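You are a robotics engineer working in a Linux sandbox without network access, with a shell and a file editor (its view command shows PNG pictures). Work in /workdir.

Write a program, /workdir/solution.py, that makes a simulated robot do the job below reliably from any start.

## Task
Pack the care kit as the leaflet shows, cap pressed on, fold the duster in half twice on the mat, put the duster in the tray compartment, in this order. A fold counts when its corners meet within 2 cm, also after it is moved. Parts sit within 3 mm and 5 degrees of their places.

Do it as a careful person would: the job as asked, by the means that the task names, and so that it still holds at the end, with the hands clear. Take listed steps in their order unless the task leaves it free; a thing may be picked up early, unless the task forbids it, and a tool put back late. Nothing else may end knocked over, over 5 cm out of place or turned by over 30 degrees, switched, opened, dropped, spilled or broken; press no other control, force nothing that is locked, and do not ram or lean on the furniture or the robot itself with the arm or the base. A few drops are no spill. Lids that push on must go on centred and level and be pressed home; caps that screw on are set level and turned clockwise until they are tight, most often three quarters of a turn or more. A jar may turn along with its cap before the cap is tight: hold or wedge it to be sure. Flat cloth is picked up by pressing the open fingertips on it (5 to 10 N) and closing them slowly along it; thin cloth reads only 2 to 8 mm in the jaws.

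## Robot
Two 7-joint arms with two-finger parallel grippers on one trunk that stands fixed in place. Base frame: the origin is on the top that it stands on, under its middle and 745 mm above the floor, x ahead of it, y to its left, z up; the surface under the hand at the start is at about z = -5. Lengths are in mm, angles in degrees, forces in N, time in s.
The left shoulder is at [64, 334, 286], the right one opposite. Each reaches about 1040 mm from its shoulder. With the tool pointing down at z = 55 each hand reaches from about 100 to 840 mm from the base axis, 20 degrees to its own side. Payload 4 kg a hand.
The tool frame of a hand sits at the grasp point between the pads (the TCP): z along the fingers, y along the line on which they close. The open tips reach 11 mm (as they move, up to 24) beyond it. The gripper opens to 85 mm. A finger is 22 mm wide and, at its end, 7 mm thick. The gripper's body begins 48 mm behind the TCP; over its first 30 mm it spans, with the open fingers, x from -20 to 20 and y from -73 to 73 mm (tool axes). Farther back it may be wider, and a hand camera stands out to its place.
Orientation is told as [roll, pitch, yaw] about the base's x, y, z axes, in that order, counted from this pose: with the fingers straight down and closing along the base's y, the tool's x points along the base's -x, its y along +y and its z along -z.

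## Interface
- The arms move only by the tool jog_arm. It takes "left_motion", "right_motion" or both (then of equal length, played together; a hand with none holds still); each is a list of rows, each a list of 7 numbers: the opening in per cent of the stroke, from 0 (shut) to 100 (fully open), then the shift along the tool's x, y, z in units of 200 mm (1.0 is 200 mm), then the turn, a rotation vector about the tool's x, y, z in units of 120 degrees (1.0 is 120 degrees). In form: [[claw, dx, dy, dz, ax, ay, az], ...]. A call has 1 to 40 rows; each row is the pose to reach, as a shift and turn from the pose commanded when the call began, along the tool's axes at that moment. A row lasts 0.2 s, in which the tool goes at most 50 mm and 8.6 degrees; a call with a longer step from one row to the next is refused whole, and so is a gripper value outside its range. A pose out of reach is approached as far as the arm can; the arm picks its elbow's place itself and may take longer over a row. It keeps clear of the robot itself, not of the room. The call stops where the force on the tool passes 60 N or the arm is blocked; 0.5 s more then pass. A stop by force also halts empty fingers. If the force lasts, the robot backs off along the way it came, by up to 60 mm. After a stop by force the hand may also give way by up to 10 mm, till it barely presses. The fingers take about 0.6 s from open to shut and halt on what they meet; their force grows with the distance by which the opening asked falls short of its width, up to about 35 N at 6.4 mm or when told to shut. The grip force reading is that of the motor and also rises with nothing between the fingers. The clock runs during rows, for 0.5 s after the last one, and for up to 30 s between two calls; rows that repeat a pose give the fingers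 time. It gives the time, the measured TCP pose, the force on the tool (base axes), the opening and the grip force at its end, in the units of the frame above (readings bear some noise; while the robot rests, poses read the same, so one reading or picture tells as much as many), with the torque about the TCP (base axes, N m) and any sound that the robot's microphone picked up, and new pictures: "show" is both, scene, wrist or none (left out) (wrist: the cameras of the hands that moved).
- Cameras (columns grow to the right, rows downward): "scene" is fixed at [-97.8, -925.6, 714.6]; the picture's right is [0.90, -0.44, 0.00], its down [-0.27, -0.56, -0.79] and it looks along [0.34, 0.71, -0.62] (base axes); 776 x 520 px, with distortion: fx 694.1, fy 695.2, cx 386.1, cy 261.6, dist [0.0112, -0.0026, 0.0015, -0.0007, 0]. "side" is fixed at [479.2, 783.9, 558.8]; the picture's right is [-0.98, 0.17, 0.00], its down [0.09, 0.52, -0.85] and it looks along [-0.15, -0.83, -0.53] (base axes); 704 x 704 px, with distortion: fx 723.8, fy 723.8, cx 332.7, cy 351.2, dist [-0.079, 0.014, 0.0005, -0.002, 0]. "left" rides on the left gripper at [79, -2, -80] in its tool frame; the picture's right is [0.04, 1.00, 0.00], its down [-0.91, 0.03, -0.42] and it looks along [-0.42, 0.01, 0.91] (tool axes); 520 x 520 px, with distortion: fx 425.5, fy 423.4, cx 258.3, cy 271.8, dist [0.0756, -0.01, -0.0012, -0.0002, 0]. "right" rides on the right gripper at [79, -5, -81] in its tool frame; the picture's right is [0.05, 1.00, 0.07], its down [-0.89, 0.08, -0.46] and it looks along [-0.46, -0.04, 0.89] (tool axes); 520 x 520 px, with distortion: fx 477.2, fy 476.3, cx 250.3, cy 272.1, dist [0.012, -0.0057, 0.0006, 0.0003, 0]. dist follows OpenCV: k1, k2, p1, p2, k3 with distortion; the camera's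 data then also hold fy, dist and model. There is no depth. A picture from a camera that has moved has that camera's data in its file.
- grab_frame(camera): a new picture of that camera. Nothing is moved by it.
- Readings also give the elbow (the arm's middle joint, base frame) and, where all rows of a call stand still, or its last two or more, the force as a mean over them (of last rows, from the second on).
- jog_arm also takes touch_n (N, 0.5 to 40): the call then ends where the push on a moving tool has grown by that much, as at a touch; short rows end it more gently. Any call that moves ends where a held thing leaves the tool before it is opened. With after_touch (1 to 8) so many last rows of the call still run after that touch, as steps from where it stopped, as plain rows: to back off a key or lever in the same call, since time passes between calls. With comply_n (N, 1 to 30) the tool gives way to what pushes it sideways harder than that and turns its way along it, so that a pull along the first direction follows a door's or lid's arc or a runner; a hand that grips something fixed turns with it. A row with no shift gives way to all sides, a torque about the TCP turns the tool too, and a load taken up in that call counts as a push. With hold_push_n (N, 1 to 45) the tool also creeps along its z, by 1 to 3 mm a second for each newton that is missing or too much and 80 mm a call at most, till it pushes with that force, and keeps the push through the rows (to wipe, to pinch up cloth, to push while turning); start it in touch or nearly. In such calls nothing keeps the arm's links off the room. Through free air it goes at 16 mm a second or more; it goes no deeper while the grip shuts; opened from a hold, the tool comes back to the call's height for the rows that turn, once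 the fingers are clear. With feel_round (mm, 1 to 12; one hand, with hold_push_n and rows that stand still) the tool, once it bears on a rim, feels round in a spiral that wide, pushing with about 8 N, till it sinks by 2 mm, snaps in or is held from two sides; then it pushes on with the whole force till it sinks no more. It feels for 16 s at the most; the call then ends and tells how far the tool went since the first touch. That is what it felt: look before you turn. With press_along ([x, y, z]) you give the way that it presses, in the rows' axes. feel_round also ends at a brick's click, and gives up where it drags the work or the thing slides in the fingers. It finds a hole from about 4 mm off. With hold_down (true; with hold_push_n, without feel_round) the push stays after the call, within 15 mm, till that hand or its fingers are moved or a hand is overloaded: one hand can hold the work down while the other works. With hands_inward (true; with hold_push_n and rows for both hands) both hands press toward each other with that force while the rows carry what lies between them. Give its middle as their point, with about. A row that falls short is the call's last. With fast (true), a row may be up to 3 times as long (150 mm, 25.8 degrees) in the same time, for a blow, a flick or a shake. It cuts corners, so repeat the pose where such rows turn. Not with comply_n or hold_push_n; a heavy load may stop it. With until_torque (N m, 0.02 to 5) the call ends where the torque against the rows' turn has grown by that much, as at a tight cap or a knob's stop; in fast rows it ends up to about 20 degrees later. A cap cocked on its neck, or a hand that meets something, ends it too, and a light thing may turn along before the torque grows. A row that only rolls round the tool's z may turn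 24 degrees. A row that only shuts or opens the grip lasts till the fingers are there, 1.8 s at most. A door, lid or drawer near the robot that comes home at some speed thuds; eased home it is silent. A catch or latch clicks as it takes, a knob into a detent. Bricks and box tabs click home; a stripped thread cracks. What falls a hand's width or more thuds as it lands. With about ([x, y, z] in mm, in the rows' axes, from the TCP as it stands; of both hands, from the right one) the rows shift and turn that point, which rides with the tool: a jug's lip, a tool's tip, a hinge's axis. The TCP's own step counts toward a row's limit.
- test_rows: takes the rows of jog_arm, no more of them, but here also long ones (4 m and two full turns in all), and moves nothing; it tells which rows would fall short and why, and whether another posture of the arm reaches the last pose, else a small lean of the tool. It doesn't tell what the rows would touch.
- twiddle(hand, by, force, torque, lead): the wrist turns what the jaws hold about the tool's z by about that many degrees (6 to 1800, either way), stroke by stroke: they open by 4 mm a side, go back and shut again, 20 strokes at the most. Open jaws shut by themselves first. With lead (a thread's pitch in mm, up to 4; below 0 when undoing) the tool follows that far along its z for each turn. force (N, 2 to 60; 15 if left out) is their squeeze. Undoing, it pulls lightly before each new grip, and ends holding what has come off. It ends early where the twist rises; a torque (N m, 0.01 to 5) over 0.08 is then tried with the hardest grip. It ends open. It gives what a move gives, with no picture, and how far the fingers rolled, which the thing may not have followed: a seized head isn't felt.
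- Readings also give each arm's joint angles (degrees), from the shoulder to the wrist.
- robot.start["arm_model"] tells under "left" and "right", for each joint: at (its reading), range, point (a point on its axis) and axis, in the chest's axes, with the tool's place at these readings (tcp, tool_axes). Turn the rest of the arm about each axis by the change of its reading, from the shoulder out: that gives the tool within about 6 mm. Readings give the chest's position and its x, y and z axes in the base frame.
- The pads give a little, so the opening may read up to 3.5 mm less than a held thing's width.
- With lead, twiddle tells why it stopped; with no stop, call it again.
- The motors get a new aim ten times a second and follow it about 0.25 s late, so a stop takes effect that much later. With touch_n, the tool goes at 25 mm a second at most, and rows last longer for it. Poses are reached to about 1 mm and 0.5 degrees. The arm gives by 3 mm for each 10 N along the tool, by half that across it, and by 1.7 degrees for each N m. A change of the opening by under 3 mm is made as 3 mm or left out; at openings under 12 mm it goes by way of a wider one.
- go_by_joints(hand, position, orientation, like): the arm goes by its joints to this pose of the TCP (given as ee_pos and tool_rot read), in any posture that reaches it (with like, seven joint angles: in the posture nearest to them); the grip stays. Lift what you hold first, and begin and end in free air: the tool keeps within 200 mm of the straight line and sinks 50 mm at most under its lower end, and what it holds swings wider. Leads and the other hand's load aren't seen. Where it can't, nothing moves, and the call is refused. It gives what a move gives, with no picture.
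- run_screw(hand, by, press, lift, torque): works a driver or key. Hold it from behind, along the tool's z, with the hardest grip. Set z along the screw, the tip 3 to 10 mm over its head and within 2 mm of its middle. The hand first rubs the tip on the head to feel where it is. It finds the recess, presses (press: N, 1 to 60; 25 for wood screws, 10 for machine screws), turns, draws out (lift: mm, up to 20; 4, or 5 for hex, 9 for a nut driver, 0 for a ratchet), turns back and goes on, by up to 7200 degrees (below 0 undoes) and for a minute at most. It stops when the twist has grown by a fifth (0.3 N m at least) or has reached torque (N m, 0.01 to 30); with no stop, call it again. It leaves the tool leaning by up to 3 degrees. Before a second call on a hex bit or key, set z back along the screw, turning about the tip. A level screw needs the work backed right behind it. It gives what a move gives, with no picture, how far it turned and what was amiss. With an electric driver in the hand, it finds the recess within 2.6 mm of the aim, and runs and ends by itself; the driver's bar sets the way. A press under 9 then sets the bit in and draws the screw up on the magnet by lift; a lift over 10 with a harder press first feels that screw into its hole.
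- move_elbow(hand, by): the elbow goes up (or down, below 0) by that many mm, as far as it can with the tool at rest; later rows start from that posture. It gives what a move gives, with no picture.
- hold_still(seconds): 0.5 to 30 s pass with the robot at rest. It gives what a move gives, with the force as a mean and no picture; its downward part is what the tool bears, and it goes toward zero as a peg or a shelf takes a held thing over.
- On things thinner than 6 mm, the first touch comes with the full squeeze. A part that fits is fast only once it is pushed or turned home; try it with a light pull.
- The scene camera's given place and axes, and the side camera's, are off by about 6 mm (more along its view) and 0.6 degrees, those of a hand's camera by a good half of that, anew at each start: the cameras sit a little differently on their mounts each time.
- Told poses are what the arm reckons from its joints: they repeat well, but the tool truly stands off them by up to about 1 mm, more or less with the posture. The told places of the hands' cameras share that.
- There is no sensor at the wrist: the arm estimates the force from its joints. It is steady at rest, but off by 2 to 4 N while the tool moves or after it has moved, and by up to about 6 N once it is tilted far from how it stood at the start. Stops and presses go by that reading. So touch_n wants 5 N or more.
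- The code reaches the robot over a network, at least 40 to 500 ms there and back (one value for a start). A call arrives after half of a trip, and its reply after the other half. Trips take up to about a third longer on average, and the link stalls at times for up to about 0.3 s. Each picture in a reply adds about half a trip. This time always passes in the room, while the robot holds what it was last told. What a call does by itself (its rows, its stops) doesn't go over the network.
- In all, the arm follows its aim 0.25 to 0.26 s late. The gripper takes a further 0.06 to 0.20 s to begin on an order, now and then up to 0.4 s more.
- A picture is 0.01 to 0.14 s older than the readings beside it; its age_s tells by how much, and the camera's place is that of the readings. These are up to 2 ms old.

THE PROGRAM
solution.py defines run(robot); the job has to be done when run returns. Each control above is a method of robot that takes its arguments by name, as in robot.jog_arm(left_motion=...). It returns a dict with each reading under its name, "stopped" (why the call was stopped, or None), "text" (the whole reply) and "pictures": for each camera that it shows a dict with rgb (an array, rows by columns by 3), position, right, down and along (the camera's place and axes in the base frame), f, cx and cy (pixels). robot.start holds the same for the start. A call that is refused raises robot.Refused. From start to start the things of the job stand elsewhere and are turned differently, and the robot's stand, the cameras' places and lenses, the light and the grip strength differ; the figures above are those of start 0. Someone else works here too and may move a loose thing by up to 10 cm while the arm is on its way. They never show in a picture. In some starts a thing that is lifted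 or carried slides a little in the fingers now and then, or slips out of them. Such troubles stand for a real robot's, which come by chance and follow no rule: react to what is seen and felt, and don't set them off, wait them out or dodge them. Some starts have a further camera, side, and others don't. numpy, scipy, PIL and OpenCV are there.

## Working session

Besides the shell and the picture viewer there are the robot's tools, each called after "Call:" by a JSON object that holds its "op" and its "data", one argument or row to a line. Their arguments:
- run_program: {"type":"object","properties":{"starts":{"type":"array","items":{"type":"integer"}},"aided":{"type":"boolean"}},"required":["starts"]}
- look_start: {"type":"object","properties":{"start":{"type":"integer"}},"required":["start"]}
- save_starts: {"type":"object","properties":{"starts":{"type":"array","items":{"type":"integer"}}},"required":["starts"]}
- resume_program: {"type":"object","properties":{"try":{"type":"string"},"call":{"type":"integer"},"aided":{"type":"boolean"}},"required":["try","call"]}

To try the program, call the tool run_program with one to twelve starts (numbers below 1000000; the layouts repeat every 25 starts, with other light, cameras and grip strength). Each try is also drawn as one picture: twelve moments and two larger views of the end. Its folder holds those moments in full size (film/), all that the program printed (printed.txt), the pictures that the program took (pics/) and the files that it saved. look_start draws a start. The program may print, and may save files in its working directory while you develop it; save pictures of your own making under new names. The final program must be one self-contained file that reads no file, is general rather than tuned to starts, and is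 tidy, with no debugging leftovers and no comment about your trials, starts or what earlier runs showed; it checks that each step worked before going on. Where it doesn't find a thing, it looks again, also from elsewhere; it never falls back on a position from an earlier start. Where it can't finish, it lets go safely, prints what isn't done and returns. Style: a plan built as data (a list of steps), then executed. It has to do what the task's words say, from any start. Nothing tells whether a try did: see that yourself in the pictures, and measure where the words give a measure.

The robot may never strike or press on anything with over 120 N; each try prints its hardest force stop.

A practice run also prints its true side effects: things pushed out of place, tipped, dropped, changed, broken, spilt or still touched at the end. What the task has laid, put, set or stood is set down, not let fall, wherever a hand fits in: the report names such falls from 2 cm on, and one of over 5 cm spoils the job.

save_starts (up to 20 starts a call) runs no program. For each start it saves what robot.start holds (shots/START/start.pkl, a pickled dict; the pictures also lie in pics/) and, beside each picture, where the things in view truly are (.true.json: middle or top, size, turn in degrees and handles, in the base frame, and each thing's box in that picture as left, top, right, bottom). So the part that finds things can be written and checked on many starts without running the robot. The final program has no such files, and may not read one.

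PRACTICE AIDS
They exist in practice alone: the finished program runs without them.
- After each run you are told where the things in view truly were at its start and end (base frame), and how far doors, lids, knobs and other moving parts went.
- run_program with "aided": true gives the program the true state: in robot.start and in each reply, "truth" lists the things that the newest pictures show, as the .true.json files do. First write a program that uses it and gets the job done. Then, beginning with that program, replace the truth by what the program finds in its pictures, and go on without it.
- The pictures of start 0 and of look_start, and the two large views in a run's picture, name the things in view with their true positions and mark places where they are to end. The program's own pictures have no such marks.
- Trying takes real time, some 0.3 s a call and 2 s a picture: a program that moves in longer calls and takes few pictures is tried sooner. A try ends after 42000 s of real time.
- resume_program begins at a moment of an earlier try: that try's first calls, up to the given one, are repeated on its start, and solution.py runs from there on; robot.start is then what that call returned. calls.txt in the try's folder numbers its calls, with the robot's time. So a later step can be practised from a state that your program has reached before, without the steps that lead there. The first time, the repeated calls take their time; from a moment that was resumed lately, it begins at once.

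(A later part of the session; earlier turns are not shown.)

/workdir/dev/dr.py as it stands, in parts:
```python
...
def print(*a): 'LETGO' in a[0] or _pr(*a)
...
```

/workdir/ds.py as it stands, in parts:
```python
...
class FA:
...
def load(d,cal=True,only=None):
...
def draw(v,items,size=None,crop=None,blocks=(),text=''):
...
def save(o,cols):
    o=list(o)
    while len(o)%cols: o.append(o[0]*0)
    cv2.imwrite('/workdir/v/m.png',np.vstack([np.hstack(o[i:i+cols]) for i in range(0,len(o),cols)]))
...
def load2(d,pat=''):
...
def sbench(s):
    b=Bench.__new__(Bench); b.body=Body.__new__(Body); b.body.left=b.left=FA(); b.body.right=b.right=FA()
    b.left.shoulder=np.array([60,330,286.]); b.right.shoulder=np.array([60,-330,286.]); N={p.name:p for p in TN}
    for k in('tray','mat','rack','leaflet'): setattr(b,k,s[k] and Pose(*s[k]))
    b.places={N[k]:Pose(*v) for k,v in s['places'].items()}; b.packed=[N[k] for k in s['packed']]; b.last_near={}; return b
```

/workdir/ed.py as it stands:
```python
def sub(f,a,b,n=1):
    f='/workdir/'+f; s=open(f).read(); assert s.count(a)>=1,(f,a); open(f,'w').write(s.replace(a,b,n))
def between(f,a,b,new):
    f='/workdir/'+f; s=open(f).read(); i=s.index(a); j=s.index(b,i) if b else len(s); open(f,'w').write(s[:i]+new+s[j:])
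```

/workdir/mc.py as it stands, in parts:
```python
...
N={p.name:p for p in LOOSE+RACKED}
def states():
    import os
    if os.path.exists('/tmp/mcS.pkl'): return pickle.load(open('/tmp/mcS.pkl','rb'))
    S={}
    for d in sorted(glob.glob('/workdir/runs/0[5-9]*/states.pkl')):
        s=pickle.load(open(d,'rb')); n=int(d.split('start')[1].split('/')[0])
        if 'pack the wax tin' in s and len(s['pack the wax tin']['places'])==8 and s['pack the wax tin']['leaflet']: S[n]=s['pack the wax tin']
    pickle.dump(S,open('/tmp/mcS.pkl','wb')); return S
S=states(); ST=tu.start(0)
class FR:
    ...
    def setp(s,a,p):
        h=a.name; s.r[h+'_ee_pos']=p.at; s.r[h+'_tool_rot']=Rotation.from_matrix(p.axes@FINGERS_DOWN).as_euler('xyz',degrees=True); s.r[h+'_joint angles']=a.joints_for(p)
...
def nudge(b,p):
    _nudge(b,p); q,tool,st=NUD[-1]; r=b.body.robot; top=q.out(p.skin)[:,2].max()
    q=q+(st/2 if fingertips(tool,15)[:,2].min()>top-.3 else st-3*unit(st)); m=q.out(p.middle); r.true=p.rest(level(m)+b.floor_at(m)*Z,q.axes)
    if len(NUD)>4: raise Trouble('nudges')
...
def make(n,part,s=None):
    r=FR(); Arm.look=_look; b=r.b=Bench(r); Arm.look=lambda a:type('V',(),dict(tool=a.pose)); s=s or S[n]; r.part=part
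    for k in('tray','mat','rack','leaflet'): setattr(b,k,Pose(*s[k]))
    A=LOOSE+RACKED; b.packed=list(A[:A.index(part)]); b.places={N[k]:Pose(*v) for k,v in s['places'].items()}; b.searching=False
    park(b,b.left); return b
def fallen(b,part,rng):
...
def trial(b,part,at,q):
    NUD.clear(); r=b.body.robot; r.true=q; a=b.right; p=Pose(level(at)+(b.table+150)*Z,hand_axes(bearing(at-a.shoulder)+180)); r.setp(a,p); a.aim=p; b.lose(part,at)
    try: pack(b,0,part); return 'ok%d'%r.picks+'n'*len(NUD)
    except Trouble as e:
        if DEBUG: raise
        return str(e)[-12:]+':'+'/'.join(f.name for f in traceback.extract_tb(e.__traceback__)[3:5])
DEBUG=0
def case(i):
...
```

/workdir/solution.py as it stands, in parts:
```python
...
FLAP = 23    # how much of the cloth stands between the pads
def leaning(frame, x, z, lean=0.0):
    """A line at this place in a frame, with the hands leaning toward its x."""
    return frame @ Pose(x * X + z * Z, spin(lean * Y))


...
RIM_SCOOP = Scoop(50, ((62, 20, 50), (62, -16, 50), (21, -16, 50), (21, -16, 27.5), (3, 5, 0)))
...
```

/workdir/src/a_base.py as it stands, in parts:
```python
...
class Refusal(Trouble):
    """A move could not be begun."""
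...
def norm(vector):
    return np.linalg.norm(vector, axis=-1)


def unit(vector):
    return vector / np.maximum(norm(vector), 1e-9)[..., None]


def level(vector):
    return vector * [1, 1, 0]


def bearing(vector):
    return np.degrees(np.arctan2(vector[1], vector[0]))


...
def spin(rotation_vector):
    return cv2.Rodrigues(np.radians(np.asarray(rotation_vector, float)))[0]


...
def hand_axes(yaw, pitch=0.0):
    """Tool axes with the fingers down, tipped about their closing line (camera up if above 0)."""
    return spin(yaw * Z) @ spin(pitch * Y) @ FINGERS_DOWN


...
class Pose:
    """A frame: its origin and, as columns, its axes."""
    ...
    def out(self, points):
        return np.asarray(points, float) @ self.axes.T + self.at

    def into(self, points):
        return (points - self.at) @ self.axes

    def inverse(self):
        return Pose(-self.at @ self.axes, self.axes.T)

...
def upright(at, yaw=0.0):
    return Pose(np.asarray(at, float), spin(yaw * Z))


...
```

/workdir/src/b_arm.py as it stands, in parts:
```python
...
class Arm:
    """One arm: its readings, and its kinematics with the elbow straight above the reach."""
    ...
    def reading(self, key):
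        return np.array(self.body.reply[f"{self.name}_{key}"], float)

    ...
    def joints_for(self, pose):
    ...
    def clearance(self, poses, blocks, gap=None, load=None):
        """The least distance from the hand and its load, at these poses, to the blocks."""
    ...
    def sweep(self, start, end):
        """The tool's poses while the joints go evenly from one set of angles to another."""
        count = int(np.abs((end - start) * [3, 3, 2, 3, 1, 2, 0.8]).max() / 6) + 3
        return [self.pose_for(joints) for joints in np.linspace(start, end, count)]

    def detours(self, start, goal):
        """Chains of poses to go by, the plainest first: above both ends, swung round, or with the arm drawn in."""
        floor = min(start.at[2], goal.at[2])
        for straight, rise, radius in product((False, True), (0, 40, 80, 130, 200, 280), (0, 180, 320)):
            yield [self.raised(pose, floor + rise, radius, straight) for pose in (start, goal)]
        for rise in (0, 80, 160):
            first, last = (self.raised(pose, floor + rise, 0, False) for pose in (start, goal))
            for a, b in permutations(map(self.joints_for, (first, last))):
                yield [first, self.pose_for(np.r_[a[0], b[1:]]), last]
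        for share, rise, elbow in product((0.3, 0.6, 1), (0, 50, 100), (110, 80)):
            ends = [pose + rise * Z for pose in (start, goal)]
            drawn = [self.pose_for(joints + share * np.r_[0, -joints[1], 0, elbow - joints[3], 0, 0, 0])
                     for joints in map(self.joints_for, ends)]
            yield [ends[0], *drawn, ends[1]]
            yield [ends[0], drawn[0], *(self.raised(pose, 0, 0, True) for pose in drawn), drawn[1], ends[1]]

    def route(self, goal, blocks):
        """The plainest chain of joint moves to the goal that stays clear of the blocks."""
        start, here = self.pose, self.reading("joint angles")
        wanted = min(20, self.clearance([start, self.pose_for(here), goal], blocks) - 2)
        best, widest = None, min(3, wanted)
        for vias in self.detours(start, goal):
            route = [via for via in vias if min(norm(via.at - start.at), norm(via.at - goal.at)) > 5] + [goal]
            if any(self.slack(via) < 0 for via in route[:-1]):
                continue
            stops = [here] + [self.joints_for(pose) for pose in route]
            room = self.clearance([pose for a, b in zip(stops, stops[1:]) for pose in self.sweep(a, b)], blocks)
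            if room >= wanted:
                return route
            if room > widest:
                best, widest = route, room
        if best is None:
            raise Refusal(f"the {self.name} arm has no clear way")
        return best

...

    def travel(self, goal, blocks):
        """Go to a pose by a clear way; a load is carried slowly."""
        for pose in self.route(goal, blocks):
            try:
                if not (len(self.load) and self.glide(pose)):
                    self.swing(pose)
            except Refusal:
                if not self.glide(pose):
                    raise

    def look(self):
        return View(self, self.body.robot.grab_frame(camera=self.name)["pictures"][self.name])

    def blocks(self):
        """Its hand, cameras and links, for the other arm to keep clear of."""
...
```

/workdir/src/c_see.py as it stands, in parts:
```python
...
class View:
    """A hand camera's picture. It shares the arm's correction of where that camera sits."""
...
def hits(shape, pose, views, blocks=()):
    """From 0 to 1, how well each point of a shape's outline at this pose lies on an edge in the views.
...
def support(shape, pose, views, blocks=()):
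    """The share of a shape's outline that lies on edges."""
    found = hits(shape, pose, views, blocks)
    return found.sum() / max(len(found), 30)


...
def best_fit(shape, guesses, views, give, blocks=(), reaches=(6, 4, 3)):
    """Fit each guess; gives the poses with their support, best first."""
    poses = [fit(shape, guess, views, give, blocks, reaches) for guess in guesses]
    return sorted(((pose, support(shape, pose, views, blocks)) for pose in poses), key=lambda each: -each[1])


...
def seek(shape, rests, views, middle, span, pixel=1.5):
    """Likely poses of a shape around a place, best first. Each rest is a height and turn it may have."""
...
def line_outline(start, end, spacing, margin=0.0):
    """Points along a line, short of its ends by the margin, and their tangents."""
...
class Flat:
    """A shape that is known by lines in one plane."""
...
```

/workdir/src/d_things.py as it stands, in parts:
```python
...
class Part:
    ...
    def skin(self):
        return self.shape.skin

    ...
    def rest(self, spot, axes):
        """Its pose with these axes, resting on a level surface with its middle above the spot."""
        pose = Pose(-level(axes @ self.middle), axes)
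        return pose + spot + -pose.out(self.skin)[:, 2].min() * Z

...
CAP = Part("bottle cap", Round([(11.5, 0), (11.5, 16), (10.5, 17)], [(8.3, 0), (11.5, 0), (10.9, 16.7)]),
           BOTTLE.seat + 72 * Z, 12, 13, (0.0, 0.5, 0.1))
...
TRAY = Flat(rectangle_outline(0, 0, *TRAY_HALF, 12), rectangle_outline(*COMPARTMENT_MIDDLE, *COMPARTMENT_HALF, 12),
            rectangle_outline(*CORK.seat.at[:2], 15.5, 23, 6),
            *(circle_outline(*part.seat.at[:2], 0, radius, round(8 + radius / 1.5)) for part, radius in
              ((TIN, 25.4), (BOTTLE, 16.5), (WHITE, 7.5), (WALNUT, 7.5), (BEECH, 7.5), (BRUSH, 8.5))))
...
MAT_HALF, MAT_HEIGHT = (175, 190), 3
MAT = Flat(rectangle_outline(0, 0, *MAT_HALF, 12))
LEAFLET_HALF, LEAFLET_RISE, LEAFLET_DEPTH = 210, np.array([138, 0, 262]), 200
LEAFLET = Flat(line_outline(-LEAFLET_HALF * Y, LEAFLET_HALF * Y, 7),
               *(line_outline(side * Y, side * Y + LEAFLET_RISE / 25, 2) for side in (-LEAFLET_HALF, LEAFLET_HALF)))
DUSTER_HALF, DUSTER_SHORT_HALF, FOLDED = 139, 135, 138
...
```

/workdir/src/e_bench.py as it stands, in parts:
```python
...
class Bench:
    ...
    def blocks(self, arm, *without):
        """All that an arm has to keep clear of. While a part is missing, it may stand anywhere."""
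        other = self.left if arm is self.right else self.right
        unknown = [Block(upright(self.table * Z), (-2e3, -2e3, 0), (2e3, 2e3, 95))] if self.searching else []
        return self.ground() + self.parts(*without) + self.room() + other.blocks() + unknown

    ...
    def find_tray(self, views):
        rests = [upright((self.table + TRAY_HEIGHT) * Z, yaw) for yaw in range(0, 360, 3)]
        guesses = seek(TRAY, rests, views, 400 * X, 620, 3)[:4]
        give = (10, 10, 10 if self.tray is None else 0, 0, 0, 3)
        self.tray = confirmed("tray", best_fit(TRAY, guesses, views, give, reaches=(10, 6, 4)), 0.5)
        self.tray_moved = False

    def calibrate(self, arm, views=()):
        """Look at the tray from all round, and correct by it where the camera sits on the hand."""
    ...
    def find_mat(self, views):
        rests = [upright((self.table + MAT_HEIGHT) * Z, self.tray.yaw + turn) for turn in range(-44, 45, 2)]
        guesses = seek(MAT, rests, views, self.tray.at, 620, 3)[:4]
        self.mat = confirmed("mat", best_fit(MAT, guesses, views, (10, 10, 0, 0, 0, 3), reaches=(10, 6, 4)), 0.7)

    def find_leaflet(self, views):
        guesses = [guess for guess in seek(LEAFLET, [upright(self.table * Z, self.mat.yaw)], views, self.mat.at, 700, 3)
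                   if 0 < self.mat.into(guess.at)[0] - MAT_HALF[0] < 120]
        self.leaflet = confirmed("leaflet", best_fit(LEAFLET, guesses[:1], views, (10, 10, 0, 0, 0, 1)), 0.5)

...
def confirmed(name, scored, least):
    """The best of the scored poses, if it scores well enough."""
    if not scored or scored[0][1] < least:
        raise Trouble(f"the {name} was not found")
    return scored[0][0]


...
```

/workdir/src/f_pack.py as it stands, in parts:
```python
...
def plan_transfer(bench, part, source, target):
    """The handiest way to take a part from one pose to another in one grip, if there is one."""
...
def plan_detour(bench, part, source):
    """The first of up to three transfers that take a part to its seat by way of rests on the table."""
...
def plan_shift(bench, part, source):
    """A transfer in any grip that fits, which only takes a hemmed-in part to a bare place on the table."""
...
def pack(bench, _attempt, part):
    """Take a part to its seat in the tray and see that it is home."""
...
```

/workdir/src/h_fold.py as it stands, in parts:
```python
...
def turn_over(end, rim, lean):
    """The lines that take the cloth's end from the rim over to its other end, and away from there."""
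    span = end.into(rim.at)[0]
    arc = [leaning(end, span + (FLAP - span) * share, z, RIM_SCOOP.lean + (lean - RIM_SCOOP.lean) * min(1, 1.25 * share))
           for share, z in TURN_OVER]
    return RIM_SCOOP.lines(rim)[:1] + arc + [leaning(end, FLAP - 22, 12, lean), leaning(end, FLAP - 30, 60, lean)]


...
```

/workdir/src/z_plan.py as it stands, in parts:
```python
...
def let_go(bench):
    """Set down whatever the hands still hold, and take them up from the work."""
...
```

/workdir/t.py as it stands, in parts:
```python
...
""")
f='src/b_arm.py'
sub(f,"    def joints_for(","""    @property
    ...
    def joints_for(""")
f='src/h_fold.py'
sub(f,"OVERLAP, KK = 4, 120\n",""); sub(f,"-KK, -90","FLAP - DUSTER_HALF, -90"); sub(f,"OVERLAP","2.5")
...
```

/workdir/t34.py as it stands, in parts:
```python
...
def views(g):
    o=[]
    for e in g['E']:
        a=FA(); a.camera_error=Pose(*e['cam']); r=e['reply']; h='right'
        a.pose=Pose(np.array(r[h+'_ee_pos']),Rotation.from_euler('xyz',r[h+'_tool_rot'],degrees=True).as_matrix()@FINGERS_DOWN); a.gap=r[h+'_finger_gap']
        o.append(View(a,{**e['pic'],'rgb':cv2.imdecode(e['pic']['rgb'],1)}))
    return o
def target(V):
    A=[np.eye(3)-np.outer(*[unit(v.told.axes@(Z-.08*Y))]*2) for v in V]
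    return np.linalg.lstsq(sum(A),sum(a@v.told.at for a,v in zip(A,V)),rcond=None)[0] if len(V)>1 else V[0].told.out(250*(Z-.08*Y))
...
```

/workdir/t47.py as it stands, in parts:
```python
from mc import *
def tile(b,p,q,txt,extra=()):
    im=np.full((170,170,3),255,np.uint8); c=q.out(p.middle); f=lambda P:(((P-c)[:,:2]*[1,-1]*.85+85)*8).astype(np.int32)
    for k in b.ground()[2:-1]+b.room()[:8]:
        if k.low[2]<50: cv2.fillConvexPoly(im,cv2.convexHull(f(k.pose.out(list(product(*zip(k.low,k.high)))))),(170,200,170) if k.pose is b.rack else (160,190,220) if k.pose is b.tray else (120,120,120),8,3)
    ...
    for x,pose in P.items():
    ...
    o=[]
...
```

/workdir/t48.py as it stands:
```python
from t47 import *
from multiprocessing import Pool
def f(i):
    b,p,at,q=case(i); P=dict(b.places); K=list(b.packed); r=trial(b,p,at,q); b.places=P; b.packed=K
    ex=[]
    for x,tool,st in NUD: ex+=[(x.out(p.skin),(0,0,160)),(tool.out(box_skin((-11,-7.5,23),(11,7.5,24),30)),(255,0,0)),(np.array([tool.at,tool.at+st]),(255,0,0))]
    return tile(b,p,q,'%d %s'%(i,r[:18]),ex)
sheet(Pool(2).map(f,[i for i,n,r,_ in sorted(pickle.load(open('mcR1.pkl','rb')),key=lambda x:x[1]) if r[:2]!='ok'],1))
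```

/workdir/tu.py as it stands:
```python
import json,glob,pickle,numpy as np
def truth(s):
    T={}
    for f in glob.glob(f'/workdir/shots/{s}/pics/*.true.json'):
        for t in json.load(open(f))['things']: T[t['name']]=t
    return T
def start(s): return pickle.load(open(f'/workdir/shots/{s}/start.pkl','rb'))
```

```bash
cd /workdir && export OMP_NUM_THREADS=1 && sed -i 's/q,tool,st=NUD\[-1\]/q,tool,st,_=NUD[-1]/' mc.py && sed -i 's/for x,tool,st in NUD/for x,tool,st,_ in NUD/' t48.py && python3 - <<'E'
from ed import *
sub('mc.py','''    try: pack(b,0,part); return 'ok%d'%r.picks+'n'*len(NUD)
    except Trouble as e:
        if DEBUG: raise
        return str(e)[-12:]+':'+'/'.join(f.name for f in traceback.extract_tb(e.__traceback__)[3:5])
''','''    for k in range(ATT):
        try: pack(b,k,part); return 'ok%d'%r.picks+'n'*len(NUD)+"'"*k
        except Trouble as e:
            if DEBUG: raise
            m=str(e)[-12:]+':'+'/'.join(f.name for f in traceback.extract_tb(e.__traceback__)[3:5])
            if not isinstance(e,Refusal): break
            let_go(b)
    return m
ATT=3
''')
E
cat > t55.py <<'E'
import mc
from mc import *
print(len(S))
for n in range(25):
    if n in S:
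        o=[(k,round(norm(v[0][:2]-[60,-330])),round(bearing(v[0][:2]-[60,-330]))) for k,v in S[n]['places'].items() if norm(v[0][:2]-[60,-330])<150]
        if o: print(n,o)
b=make(24,CAP); q=CAP.rest(np.array([-13,-217,b.table]),spin(180*X))
t=plan_detour(b,CAP,q); a=b.right; print('detour',t and (t.cost,a.joints_for(t.source@t.grip),a.joints_for(t.target@t.grip),t.target.at))
t=plan_shift(b,CAP,q); print('shift',t and (t.cost,a.joints_for(t.source@t.grip),a.joints_for(t.target@t.grip)))
t=plan_transfer(b,CAP,q,q); print('self',t and (t.cost,a.joints_for(t.source@t.grip)))
print(trial(b,CAP,np.array([3,-241,0.]),q), a.limits.T)
E
python3 t55.py
```

```text
55
4 [('cork block', 111, -8)]Traceback (most recent call last):
  File "/workdir/t55.py", line 8, in <module>
    b=make(24,CAP); q=CAP.rest(np.array([-13,-217,b.table]),spin(180*X))
  File "/workdir/mc.py", line 50, in make
    r=FR(); Arm.look=_look; b=r.b=Bench(r); Arm.look=lambda a:type('V',(),dict(tool=a.pose)); s=s or S[n]; r.part=part
                                                                                                     ~^^^
KeyError: 24
```

```bash
cd /workdir && export OMP_NUM_THREADS=1 && cat tu.py | head -12; python3 - <<'E'
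import tu,glob,numpy as np,pickle
print(sorted(pickle.load(open('/tmp/mcS.pkl','rb'))))
ns=sorted(int(d.split('/')[-1]) for d in glob.glob('shots/*')); print(len(ns))
for n in ns:
    T=tu.truth(n); o=[(k[-6:],round(np.hypot(t['centre'][0]-60,t['centre'][1]+330)),round(np.degrees(np.arctan2(t['centre'][1]+330,t['centre'][0]-60)))) for k,t in T.items() if 'centre' in t and np.hypot(t['centre'][0]-60,t['centre'][1]+330)<135]
    if o: print(n,o,end='; ')
E
```

```text
import json,glob,pickle,numpy as np
def truth(s):
    T={}
    for f in glob.glob(f'/workdir/shots/{s}/pics/*.true.json'):
        for t in json.load(open(f))['things']: T[t['name']]=t
    return T
def start(s): return pickle.load(open(f'/workdir/shots/{s}/start.pkl','rb'))
[4, 5, 12, 27, 28, 29, 30, 31, 32, 33, 34, 35, 36, 37, 38, 39, 40, 41, 42, 43, 44, 45, 46, 47, 48, 49, 51, 52, 53, 54, 55, 56, 57, 58, 59, 60, 61, 62, 63, 64, 65, 66, 67, 68, 69, 72, 78, 79, 80, 81, 83, 87, 91, 93, 94]
35
0 [('ax tin', 129, 8)]; 1 [('le cap', 85, -29)]; 2 [('bottle', 116, -16)]; 3 [('le cap', 132, 43)]; 4 [(' block', 111, -8)]; 7 [(' block', 112, -44)]; 8 [(' block', 106, -53)]; 9 [('bottle', 124, -8)]; 10 [('bottle', 98, 70)]; 11 [('ax tin', 127, -40)]; 15 [('le cap', 83, -72)]; 18 [(' brush', 126, -6)]; 19 [('le cap', 81, 28)]; 23 [(' stick', 124, 3), ('le cap', 101, 70)]; 24 [('le cap', 106, 123)]; 25 [('ax tin', 129, 8)]; 26 [('le cap', 85, -29)]; 50 [('ax tin', 129, 8)]; 75 [('ax tin', 129, 8)]; 100 [('ax tin', 129, 8)]; 125 [('ax tin', 129, 8)]; 150 [('ax tin', 129, 8)]; 175 [('ax tin', 129, 8)]; 200 [('ax tin', 129, 8)]; 225 [('ax tin', 129, 8)]; 
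```

```bash
cd /workdir && export OMP_NUM_THREADS=1 && sed -i 's/make(24,CAP)/make(49,CAP)/; /^for n in range(25)/,/if o: print/d' t55.py && python3 t55.py; cat > t56.py <<'E'
import mc
from mc import *
from multiprocessing import Pool
C=[(n,N[k]) for n in sorted({n%25:n for n in S}.values()) for k,v in S[n]['places'].items() if norm(v[0][:2]-[60,-330])<135]
def case(i):
    n,part=C[i%len(C)]; rng=np.random.default_rng(i); b=make(n,part); src=b.places[part].at
    while True:
        at,q=fallen(b,part,rng)
        if norm(level(q.at-src))<55: return b,part,src+60*unit(level(src-b.right.shoulder)),q
def one(i): c=case(i); t=time.time(); m=level(c[3].out(c[1].middle)-c[0].right.shoulder); return i,c[1].name[-5:],trial(*c),round(norm(m)),round(bearing(m)),round(c[3].axes[2,2]),round(time.time()-t)
if __name__=='__main__':
    R=Pool(2).map(one,eval(sys.argv[1]),1); from collections import Counter
    print(Counter(r[2] for r in R)); print(*[r for r in R if r[2][:2]!='ok' or "'" in r[2]],sep='\n')
E
time timeout 500 python3 t56.py 'range(64)'
```

```text
55
detour (np.float64(45.80727170661963), array([127.4,  50.9,   0. , 122.5,   2.4,  51.6,   0.4]), array([ 19.3,  52.2,   0. , 134.4, -73.6, -46.5,  -8.9]), array([ 453.5, -432.4,    2.9]))
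shift None
self (np.float64(18.370099735072053), array([121.3,  41. ,   0. , 135.4,  -1.2,  33.7,  -0.2]))
no clear way:set_down/travel [[-175. -126. -175.    2. -175. -117. -175.]
 [ 175.  126.  175.  145.  175.  117.  175.]]
Still running in the background as job /tmp/bash_jobs.1000/e1f1a0f2dc22 (pid 26710).
```

```bash
cd /workdir && export OMP_NUM_THREADS=1 && cat > t57.py <<'E'
import mc
from mc import *
b=make(49,CAP); q=CAP.rest(np.array([-13,-217,b.table]),spin(180*X)); a=b.right; r=b.body.robot
t=plan_detour(b,CAP,q); b.places.pop(CAP); B=b.blocks(a); a.aim_gap=0; a.load=t.grip.into(CAP.skin[::3])
s=t.source@t.grip+45*Z; g=t.target@t.grip+30*Z; hub=Pose(a.shoulder+300*X-30*Z,hand_axes(180))
for x,y in((s,g),(s,hub),(hub,g)):
    r.setp(a,x); a.aim=x
    try: print([a.joints_for(p).round() for p in a.route(y,B)])
    except Trouble as e: print(e)
E
python3 t57.py; cat /tmp/bash_jobs.1000/e1f1a0f2dc22/stdout | tail -n +8
```

```text
the right arm has no clear way
[array([123., -24.,   0., 117.,  -0.,  87.,   7.]), array([  0.,  -1.,   0., 101.,  -0.,  81.,   0.]), array([  0.,   3.,   0., 114.,  -0.,  63.,  -0.])]
[array([ 19.,  39.,   0., 135., -86., -44.,   9.]), array([ 19.,  46.,   0., 135., -78., -45.,  -2.])]
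```

```bash
cd /workdir && export OMP_NUM_THREADS=1 && python3 - <<'E'
from ed import *
sub('src/b_arm.py','''that stays clear of the blocks."""''','''that stays clear of the blocks, if there is one."""''')
sub('src/b_arm.py','''        if best is None:
            raise Refusal(f"the {self.name} arm has no clear way")
''','')
sub('src/b_arm.py','''    def travel(self, goal, blocks):
        """Go to a pose by a clear way; a load is carried slowly."""
        for pose in self.route(goal, blocks):
''','''    def travel(self, goal, blocks):
        """Go to a pose by a clear way; where there is none from here, by way of a pose ahead of the shoulder."""
        route, ahead = self.route(goal, blocks), Pose(self.shoulder + 280 * X, hand_axes(180))
        if not route and self.clearance([ahead], blocks) > 20:
            self.follow(self.route(ahead, blocks))
            route = self.route(goal, blocks)
        self.follow(route)

    def follow(self, route):
        """Go through a chain of poses; a load is carried slowly."""
        if not route:
            raise Refusal(f"the {self.name} arm has no clear way")
        for pose in route:
''')
E
grep -n "\.route(" src/*.py dev/{hooks,hooks2,cx,y,dr}.py dry.py | grep -v b_arm; python3 t55.py | tail -2; (timeout 3000 python3 t56.py 'range(64)' > /tmp/t56.out 2>&1 &)
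cat > t58.py <<'E'
from ds import *
import json
def pv(d,n,a):
    j=json.load(open('%s/pics/%03d_right.json'%(d,n))); j['rgb']=cv2.imread('%s/pics/%03d_right.png'%(d,n))[...,::-1]
    j0=json.load(open(d+'/pics/000_right.json'))
    cam=Pose(np.array(j['position']),Rotation.from_matrix(np.transpose([j['right'],j['down'],j['along']])).as_matrix())
    mount=Pose(np.array([79,-5,-81.]),Rotation.from_matrix(np.transpose([[0.05,1,.07],[-.89,.08,-.46],[-.46,-.04,.89]])).as_matrix())
    a.pose=cam@mount.inverse(); a.gap=85; return View(a,j)
if __name__=='__main__':
    d='runs/105_start305'; ns=sorted(int(f.split('/')[-1][:3]) for f in glob.glob(d+'/pics/*_right.png'))[2:23]; print(ns); a=FA()
    save([draw(pv(d,n,a),[],330,text=str(n)) for n in ns[0:3]+ns[7:10]+ns[14:17]],3)
E
python3 t58.py
```

```text
ok2 [[-175. -126. -175.    2. -175. -117. -175.]
 [ 175.  126.  175.  145.  175.  117.  175.]]
[8, 11, 15, 19, 23, 27, 31, 37, 40, 44, 48, 52, 56, 60, 66, 69, 73, 77, 81, 85, 88]
```

View /workdir/v/m.png

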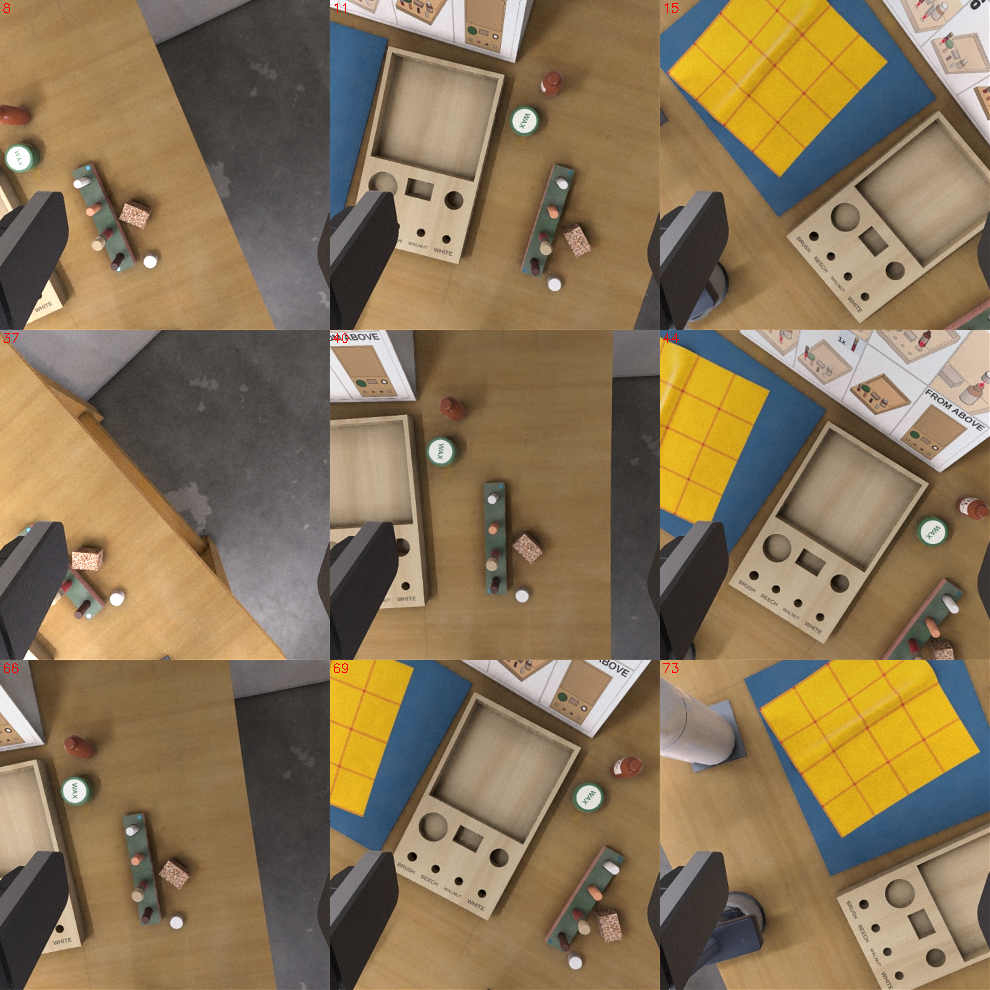

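```bash
cd /workdir && export OMP_NUM_THREADS=1 && cat > t59.py <<'E'
from t58 import *
def setup(V):
    b=sbench(dict(tray=None,mat=None,rack=None,leaflet=None,places={},packed=[])); b.find_tray(V[:3])
    it=iter(V[3:]); b.look_at=lambda*a,**k:[next(it)]; b.calibrate(V[0].arm,V[:3]); b.find_mat(V[:3]); return b
o=[]
a=FA(); V1=[pv('runs/105_start305',n,a) for n in (8,11,15,19,23,27,31)]
V2=load2('runs/098_start79','find_furniture')[:7]; a=FA()
for v in V2: v.arm=a
for V in V1,V2:
    self=setup(V); views=V[:3]
    guesses = [guess for guess in seek(LEAFLET, [upright(self.table * Z, self.mat.yaw)], views, self.mat.at, 700, 3) if 0 < self.mat.into(guess.at)[0] - MAT_HALF[0] < 120]
    for g in guesses[:6]:
        p,s=best_fit(LEAFLET,[g],views,(10,10,0,0,0,1))[0]; print(self.mat.into(g.at),self.mat.into(p.at),round(s,2),len(hits(LEAFLET,p,views)))
        if g is guesses[0]: o+=[draw(v,[(LEAFLET,p)],400) for v in views[1:2]]
    print()
save(o,2)
S=pickle.load(open('/tmp/mcS.pkl','rb'))
A=np.array([np.r_[Pose(*s['mat']).into(s['leaflet'][0])[:2],Pose(*s['tray']).into(s['mat'][0])[:2],Pose(*s['tray']).into(Pose(*s['leaflet']).out(-210*Y))[:2]] for s in S.values()]); print(A.min(0),A.max(0))
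E
python3 t59.py
```

```text
[ 198.53 -216.05   -3.  ] [ 198.62 -221.49   -3.  ] 0.4 101
[ 198.88 -240.23   -3.  ] [ 198.59 -241.64   -3.  ] 0.14 104
[ 199.28 -318.75   -3.  ] [ 198.48 -315.57   -3.  ] 0.26 123
[ 199.59 -288.6    -3.  ] [ 198.53 -288.6    -3.  ] 0.12 115
[176.8   -2.38  -3.  ] [175.58  -0.22  -3.  ] 0.3 61
[175.79  15.84  -3.  ] [175.55  14.41  -3.  ] 0.33 57

[ 192.61 -203.56   -3.  ] [ 193.65 -206.2    -3.  ] 0.43 135
[ 192.33 -119.35   -3.  ] [ 193.15 -120.79   -3.  ] 0.33 116
[175.73  -9.97  -3.  ] [175.55 -11.68  -3.  ] 0.35 94
[ 190.71 -275.6    -3.  ] [ 190.44 -275.29   -3.  ] 0.11 136
[ 190.84 -317.71   -3.  ] [ 189.93 -322.15   -3.  ] 0.18 136
[ 190.17 -371.79   -3.  ] [ 189.41 -371.17   -3.  ] 0.12 136

[ 190.54 -222.37  -38.32  300.54  184.28 -135.01] [ 199.73 -171.86   32.55  346.58  207.04  -41.7 ]
```

View /workdir/v/m.png

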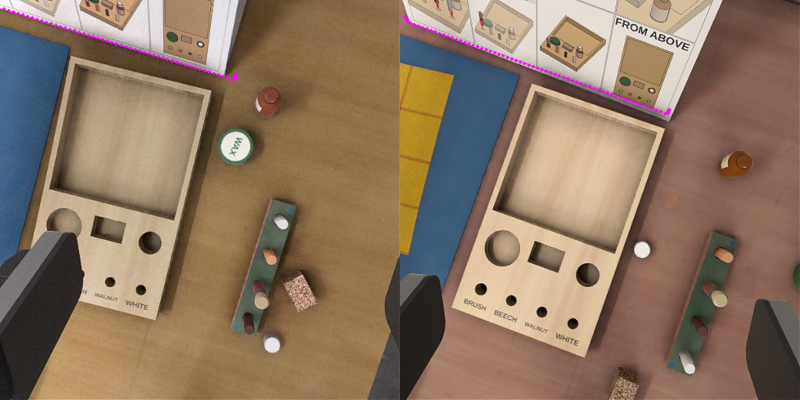

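```bash
cd /workdir && export OMP_NUM_THREADS=1 && cat > t60.py <<'E'
from t58 import *
import os
cv2.setNumThreads(1)
D={}
for d in sorted(glob.glob('/workdir/runs/*/states.pkl')):
    d=d[:-11]; S=pickle.load(open(d+'/states.pkl','rb'))
    if 'find the parts of the kit' in S and S['find the parts of the kit']['leaflet'] and os.path.exists(d+'/data.pkl') and int(d[14:17])>=60: D[int(d.split('start')[1])]=d,S['find the parts of the kit']
R=[]
for n,(d,s) in sorted(D.items()):
    V=load2(d,'find_furniture')[:7]
    if len(V)<7 or 'leaflet' not in V[-1].T: continue
    for v in V: v.arm.camera_error=Pose(*s['cam'][1])
    self=sbench(s); ty=self.mat.into(np.array(V[-1].T['leaflet']['centre'])); r=[n]
    for k in (25,5):
        L=Flat(line_outline(-LEAFLET_HALF * Y, LEAFLET_HALF * Y, 7),*(line_outline(side * Y, side * Y + LEAFLET_RISE / k, 2 if k==25 else 3) for side in (-LEAFLET_HALF, LEAFLET_HALF)))
        G=[g for g in seek(L, [upright(self.table * Z, self.mat.yaw)], V[:3], self.mat.at, 700, 3) if 0 < self.mat.into(g.at)[0] - MAT_HALF[0] < 120]
        p,sc=best_fit(L,G[:1],V[:3],(10,10,0,0,0,1))[0]; r+=[*(self.mat.into(p.at)-ty)[:2],sc]
    R.append(r)
R=np.array(R); print(len(R)); print(np.quantile(R,[0,.1,.5,.9,1],axis=0)); print(R[np.argsort(R[:,6])[:5]])
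E
time python3 t60.py
```

```text
52
[[  0.   -96.38  -1.76   0.42 -96.39  -1.52   0.79]
 [ 17.2  -95.86  -0.47   0.76 -95.92  -0.22   0.88]
 [ 53.5  -94.88   1.32   0.86 -94.95   1.01   0.94]
 [ 80.9  -93.61   2.72   0.93 -94.15   2.23   0.97]
 [ 94.   -90.16   8.6    0.94 -93.35   4.48   0.98]]
[[ 80.   -93.49   1.43   0.8  -93.49   1.22   0.79]
 [ 66.   -91.76   1.78   0.58 -95.84   1.03   0.82]
 [ 56.   -94.43  -1.09   0.77 -94.44  -0.83   0.84]
 [ 41.   -94.86   1.57   0.77 -94.91   1.68   0.85]
 [ 31.   -95.14   0.43   0.77 -95.17   0.36   0.86]]
real	1m0.917s
user	0m34.718s
sys	0m2.066s
```

```bash
cd /workdir && export OMP_NUM_THREADS=1 && python3 - <<'E'
from ed import *
sub('src/d_things.py','LEAFLET_RISE / 25, 2)','LEAFLET_RISE / 5, 3)')
s=open('t60.py').read()
s=s[:s.index('R=[]')]+'''R=[]
for n,(d,s) in sorted(D.items()):
    V=load2(d,'find_furniture')[:7]
    if len(V)<7: continue
    b=sbench(s); t0=best_fit(TRAY,[b.tray],V[:3],(10,10,10,0,0,3),reaches=(10,6,4))[0][1]
    for v in V: v.arm.camera_error=Pose(*s['cam'][1])
    R.append([n,t0,support(TRAY,b.tray,V),support(MAT,b.mat,V[:3])])
R=np.array(R); print(np.quantile(R,[0,.05,.5,1],axis=0)); print(R[R[:,1:].argmin(0)])
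'''
open('t61.py','w').write(s)
E
python3 t61.py; python3 t59.py | head -2; cat /tmp/t56.out
```

```text
[[ 0.    0.55  0.97  0.92]
 [ 8.1   0.63  0.98  0.93]
 [53.5   0.9   0.99  0.98]
 [94.    0.99  1.    0.99]]
[[28.    0.55  0.99  0.98]
 [42.    0.62  0.97  0.98]
 [69.    0.96  0.99  0.92]]
[ 198.86 -213.06   -3.  ] [ 198.62 -213.92   -3.  ] 0.69 112
[ 199.82 -176.95   -3.  ] [ 198.68 -177.27   -3.  ] 0.93 105
```

```bash
cd /workdir && export OMP_NUM_THREADS=1 && python3 - <<'E'
s=open('t59.py').read(); s=s[:s.index('S=pickle')].replace('for V in V1,V2','for V in V1,').replace("if g is guesses[0]: o+=[draw(v,[(LEAFLET,p)],400) for v in views[1:2]]","if g is guesses[1]: print(self.mat.at,self.mat.yaw,p.out([95,0,0])); o+=[draw(v,[(LEAFLET,p),(MAT,self.mat)],400) for v in views[1:3]]")
exec(s)
E
```

```text
[ 198.86 -213.06   -3.  ] [ 198.62 -213.92   -3.  ] 0.69 112
[ 199.82 -176.95   -3.  ] [ 198.68 -177.27   -3.  ] 0.93 105
[345.87 238.59   0.82] 6.288652140733276 [657.22  94.41  -2.18]
[ 199.61 -315.77   -3.  ] [ 198.51 -315.64   -3.  ] 0.38 165
[ 197.77 -113.35   -3.  ] [ 198.78 -114.32   -3.  ] 0.94 96
[ 198.91 -267.4    -3.  ] [ 198.55 -265.46   -3.  ] 0.25 143
[ 198.93 -294.56   -3.  ] [ 198.53 -287.87   -3.  ] 0.25 156
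```

View /workdir/v/m.png

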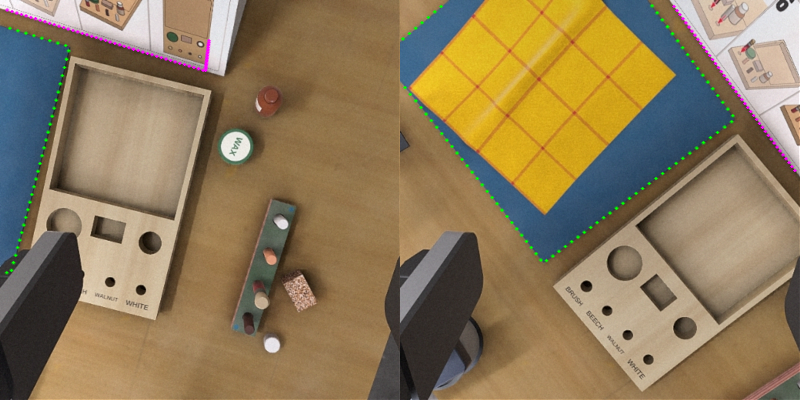

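```bash
cd /workdir && export OMP_NUM_THREADS=1 && python3 - <<'E'
from ed import *
sub('src/e_bench.py','''        self.leaflet = confirmed("leaflet", best_fit(LEAFLET, guesses[:1], views,''','''        guesses = [guess @ upright(aside * Y) for guess in guesses[:1] for aside in range(-12, 13, 4)]
        self.leaflet = confirmed("leaflet", best_fit(LEAFLET, guesses, views,''')
s=open('t60.py').read()
s=s[:s.index('    for k in (25,5)')]+'''    self.find_leaflet(V[:3]); R.append([n,*(self.mat.into(self.leaflet.at)-ty)[:2],support(LEAFLET,self.leaflet,V[:3])])
print(np.quantile(R,[0,.1,.5,.9,1],axis=0))
s=open('t59.py').read(); exec(s[s.index('def setup'):s.index('for V in V1')])
for V in V1,V2: b=setup(V); b.find_leaflet(V[:3]); print(b.mat.into(b.leaflet.at),support(LEAFLET,b.leaflet,V[:3]))
'''
open('t62.py','w').write(s)
E
python3 t62.py; sleep 400; cat /tmp/t56.out
```

```text
[[  0.   -96.39  -1.52   0.8 ]
 [ 17.2  -95.92  -0.23   0.88]
 [ 53.5  -94.95   1.01   0.94]
 [ 80.9  -94.15   3.15   0.97]
 [ 94.   -93.35   9.16   0.98]]
[ 198.64 -205.37   -3.  ] 0.9972359756520028
[ 189.71 -211.38   -3.  ] 0.9255966175222963
Counter({'ok1': 23, 'ok2': 19, 'ok1n': 7, 'ok2n': 7, "ngers' reach:nudge/nudge": 2, 'ok2nn': 2, 'no clear way:set_down/travel': 1, 'no clear way:insert/travel': 1, 'no clear way:approach/travel': 1, 'nudges:nudge': 1})
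(2, 'e cap', 'no clear way:set_down/travel', 79, 99, 0, 119)
(6, 'ottle', "ngers' reach:nudge/nudge", 69, 10, 0, 2)
(17, 'e cap', 'no clear way:insert/travel', 124, 98, 0, 69)
(22, 'ottle', 'no clear way:approach/travel', 85, 46, 0, 81)
(33, 'e cap', "ngers' reach:nudge/nudge", 71, -62, 0, 2)
(43, 'brush', 'nudges:nudge', 109, 37, 0, 183)
```

```bash
cd /workdir && export OMP_NUM_THREADS=1 && cat > t63.py <<'E'
from t56 import *
mc.ATT=1
_r=Arm.route
def route(a,g,B):
    r=_r(a,g,B)
    if not r:
        print(' from',a.joints_for(a.pose).round(),a.pose.at,'to',a.joints_for(g).round(),g.at,'clear %.0f %.0f'%(a.clearance([a.pose],B),a.clearance([g],B)))
    return r
Arm.route=route
def f(i): print(one(i))
Pool(2).map(f,[2,17,22],1)
E
python3 t63.py
```

```text
 from [116.  32.   0. 143.   7.  37. -18.] [  39.8 -236.7   66.1] to [ 10.  39.   0. 123.  65.  35.  52.] [ 452.9 -422.9   50.7] clear 10 30
 from [116.  32.   0. 143.   7.  37. -18.] [  39.8 -236.7   66.1] to [  0.  -2.   0. 113.  -0.  69.  -0.] [ 340.  -329.8  286. ] clear 10 50
(2, 'e cap', 'no clear way:set_down/travel', 79, 99, 0, 31)
 from [123.  44.   0. 126.  11.  56. 169.] [  29.7 -191.1   64.5] to [28. 44.  0. 92.  0. 88.  0.] [ 316.4 -193.6  140.4] clear 20 30
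 from [123.  44.   0. 126.  11.  56. 169.] [  29.7 -191.1   64.5] to [  0.  -2.   0. 113.  -0.  69.  -0.] [ 340.  -329.8  286. ] clear 20 50
(17, 'e cap', 'no clear way:insert/travel', 124, 98, 0, 17)
 from [ 88.   4.   0. 140.   9.  49.  20.] [ 102.  -187.4  151.2] to [ 119.   39.    0.  136.   18.   55. -165.] [  97.7 -234.9  104.5] clear 38 8
 from [  0.  -2.   0. 113.  -0.  69.  -0.] [ 340.  -329.8  286. ] to [ 119.   39.    0.  136.   18.   55. -165.] [  97.7 -234.9  104.5] clear 50 8
(22, 'ottle', 'no clear way:approach/travel', 85, 46, 0, 27)
```

```bash
cd /workdir && export OMP_NUM_THREADS=1 && cp src/b_arm.py /tmp/b_arm.py && python3 - <<'E'
from ed import *
sub('src/b_arm.py','(0, 180, 320)):','(0, 180, 240, 320)):')
E
python3 t63.py
```

```text
 from [116.  32.   0. 143.   7.  37. -18.] [  39.8 -236.7   66.1] to [ 10.  39.   0. 123.  65.  35.  52.] [ 452.9 -422.9   50.7] clear 10 30
 from [116.  32.   0. 143.   7.  37. -18.] [  39.8 -236.7   66.1] to [  0.  -2.   0. 113.  -0.  69.  -0.] [ 340.  -329.8  286. ] clear 10 50
(2, 'e cap', 'no clear way:set_down/travel', 79, 99, 0, 34)
 from [123.  44.   0. 126.  11.  56. 169.] [  29.7 -191.1   64.5] to [28. 44.  0. 92.  0. 88.  0.] [ 316.4 -193.6  140.4] clear 20 30
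 from [123.  44.   0. 126.  11.  56. 169.] [  29.7 -191.1   64.5] to [  0.  -2.   0. 113.  -0.  69.  -0.] [ 340.  -329.8  286. ] clear 20 50
(17, 'e cap', 'no clear way:insert/travel', 124, 98, 0, 20)
 from [ 88.   4.   0. 140.   9.  49.  20.] [ 102.  -187.4  151.2] to [ 119.   39.    0.  136.   18.   55. -165.] [  97.7 -234.9  104.5] clear 38 8
 from [  0.  -2.   0. 113.  -0.  69.  -0.] [ 340.  -329.8  286. ] to [ 119.   39.    0.  136.   18.   55. -165.] [  97.7 -234.9  104.5] clear 50 8
(22, 'ottle', 'no clear way:approach/travel', 85, 46, 0, 29)
```

```bash
cd /workdir && export OMP_NUM_THREADS=1 && cp /tmp/b_arm.py src/b_arm.py && cat > t64.py <<'E'
from t56 import *
mc.ATT=1
_r=Arm.route
def route(a,g,B):
    r=_r(a,g,B)
    if not r and (abs(g.at[2]-286)<1 or abs(a.pose.at[2]-286)<1):
        R=[]
        for k,vias in enumerate(a.detours(a.pose,g)):
            rt=vias+[g]; st=[a.reading('joint angles')]+[a.joints_for(p) for p in rt]
            P=[(l,p) for l,(x,y) in enumerate(zip(st,st[1:])) for p in a.sweep(x,y)]; c=[a.clearance([p],B) for l,p in P]; j=np.argmin(c)
            R.append((round(c[j]),k,P[j][0],round(min(map(a.slack,vias))),int(np.argmin([a.clearance([P[j][1]],[x]) for x in B])),a.joints_for(P[j][1]).round()))
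        for x in sorted(R,key=lambda x:-x[0])[:5]: print(x,B[x[4]].pose.at,B[x[4]].high)
    return r
Arm.route=route
def f(i): print(one(i))
Pool(2).map(f,[2,17,22],1)
E
python3 t64.py
```

```text
(2, 25, 1, 1, 15, array([ 95.,  -1.,   0., 142.,  -0.,  39.,   5.])) [0. 0. 0.] (47, 47, 400)
(1, 9, 1, 12, 21, array([114.,   7.,   0., 133.,   5.,  71., -14.])) [  60.  -329.8    0. ] (75, 75, 335)
(1, 22, 1, -4, 15, array([ 95.,   7.,   0., 146.,  -0.,  27.,   5.])) [0. 0. 0.] (47, 47, 400)
(0, 28, 0, 7, 15, array([113.,  21.,   0., 141.,   5.,  41., -12.])) [0. 0. 0.] (47, 47, 400)
(-1, 19, 1, -8, 15, array([ 95.,  17.,   0., 150.,  -0.,  14.,   5.])) [0. 0. 0.] (47, 47, 400)
(2, 'e cap', 'no clear way:set_down/travel', 79, 99, 0, 40)
(19, 15, 1, -3, 15, array([107.,   8.,   0., 107.,   9., 105., 156.])) [0. 0. 0.] (47, 47, 400)
(-11, 12, 1, -1, 15, array([107.,  14.,   0., 116.,   8.,  90., 153.])) [0. 0. 0.] (47, 47, 400)
(-15, 19, 0, -8, 15, array([113.,  32.,   0., 138.,   6.,  34.,  17.])) [0. 0. 0.] (47, 47, 400)
(-16, 25, 0, 1, 15, array([114.,  24.,   0., 134.,   6.,  47.,  24.])) [0. 0. 0.] (47, 47, 400)
(-16, 51, 2, 3, 15, array([115.,   6.,   0., 129.,   4.,  60., -10.])) [0. 0. 0.] (47, 47, 400)
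(17, 'e cap', 'no clear way:insert/travel', 124, 98, 0, 29)
(-1, 15, 2, 3, 16, array([ 119.,   22.,    0.,  127.,   17.,   81., -158.])) [0. 0. 0.] (47, 47, 400)
(-10, 47, 5, 2, 22, array([ 119.,   29.,    0.,  135.,   16.,   66., -161.])) [  60.  -329.8    0. ] (75, 75, 335)
(-14, 12, 1, 19, 22, array([ 119.,    7.,    0.,  123.,   15.,   98., -152.])) [  60.  -329.8    0. ] (75, 75, 335)
(-19, 9, 1, 15, 22, array([ 119.,   16.,    0.,  130.,   15.,   83., -156.])) [  60.  -329.8    0. ] (75, 75, 335)
(-19, 40, 2, 17, 22, array([   4.,   12.,    0.,  128.,   15.,   90., -155.])) [  60.  -329.8    0. ] (75, 75, 335)
(22, 'ottle', 'no clear way:approach/travel', 85, 46, 0, 35)
```

```bash
cd /workdir && python3 - <<'E'
from ed import *
sub('src/h_fold.py','''    span = end.into(rim.at)[0]
    arc = [leaning(end, span + (FLAP - span) * share, z, RIM_SCOOP.lean + (lean - RIM_SCOOP.lean) * min(1, 1.25 * share))''','''    span, swing = end.into(rim.at)[0], lean - RIM_SCOOP.lean
    arc = [leaning(end, span + (FLAP - span) * share, z, RIM_SCOOP.lean + swing * min(1, 1.25 * share))''')
E
cat src/[a-z]_*.py > solution.py; python3 lint.py x; cp -r src old/src_106; diff -r old/src_105 src | grep -c '^[<>]'
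```

```text
unused {'run', '__doc__'}
long []
27
```

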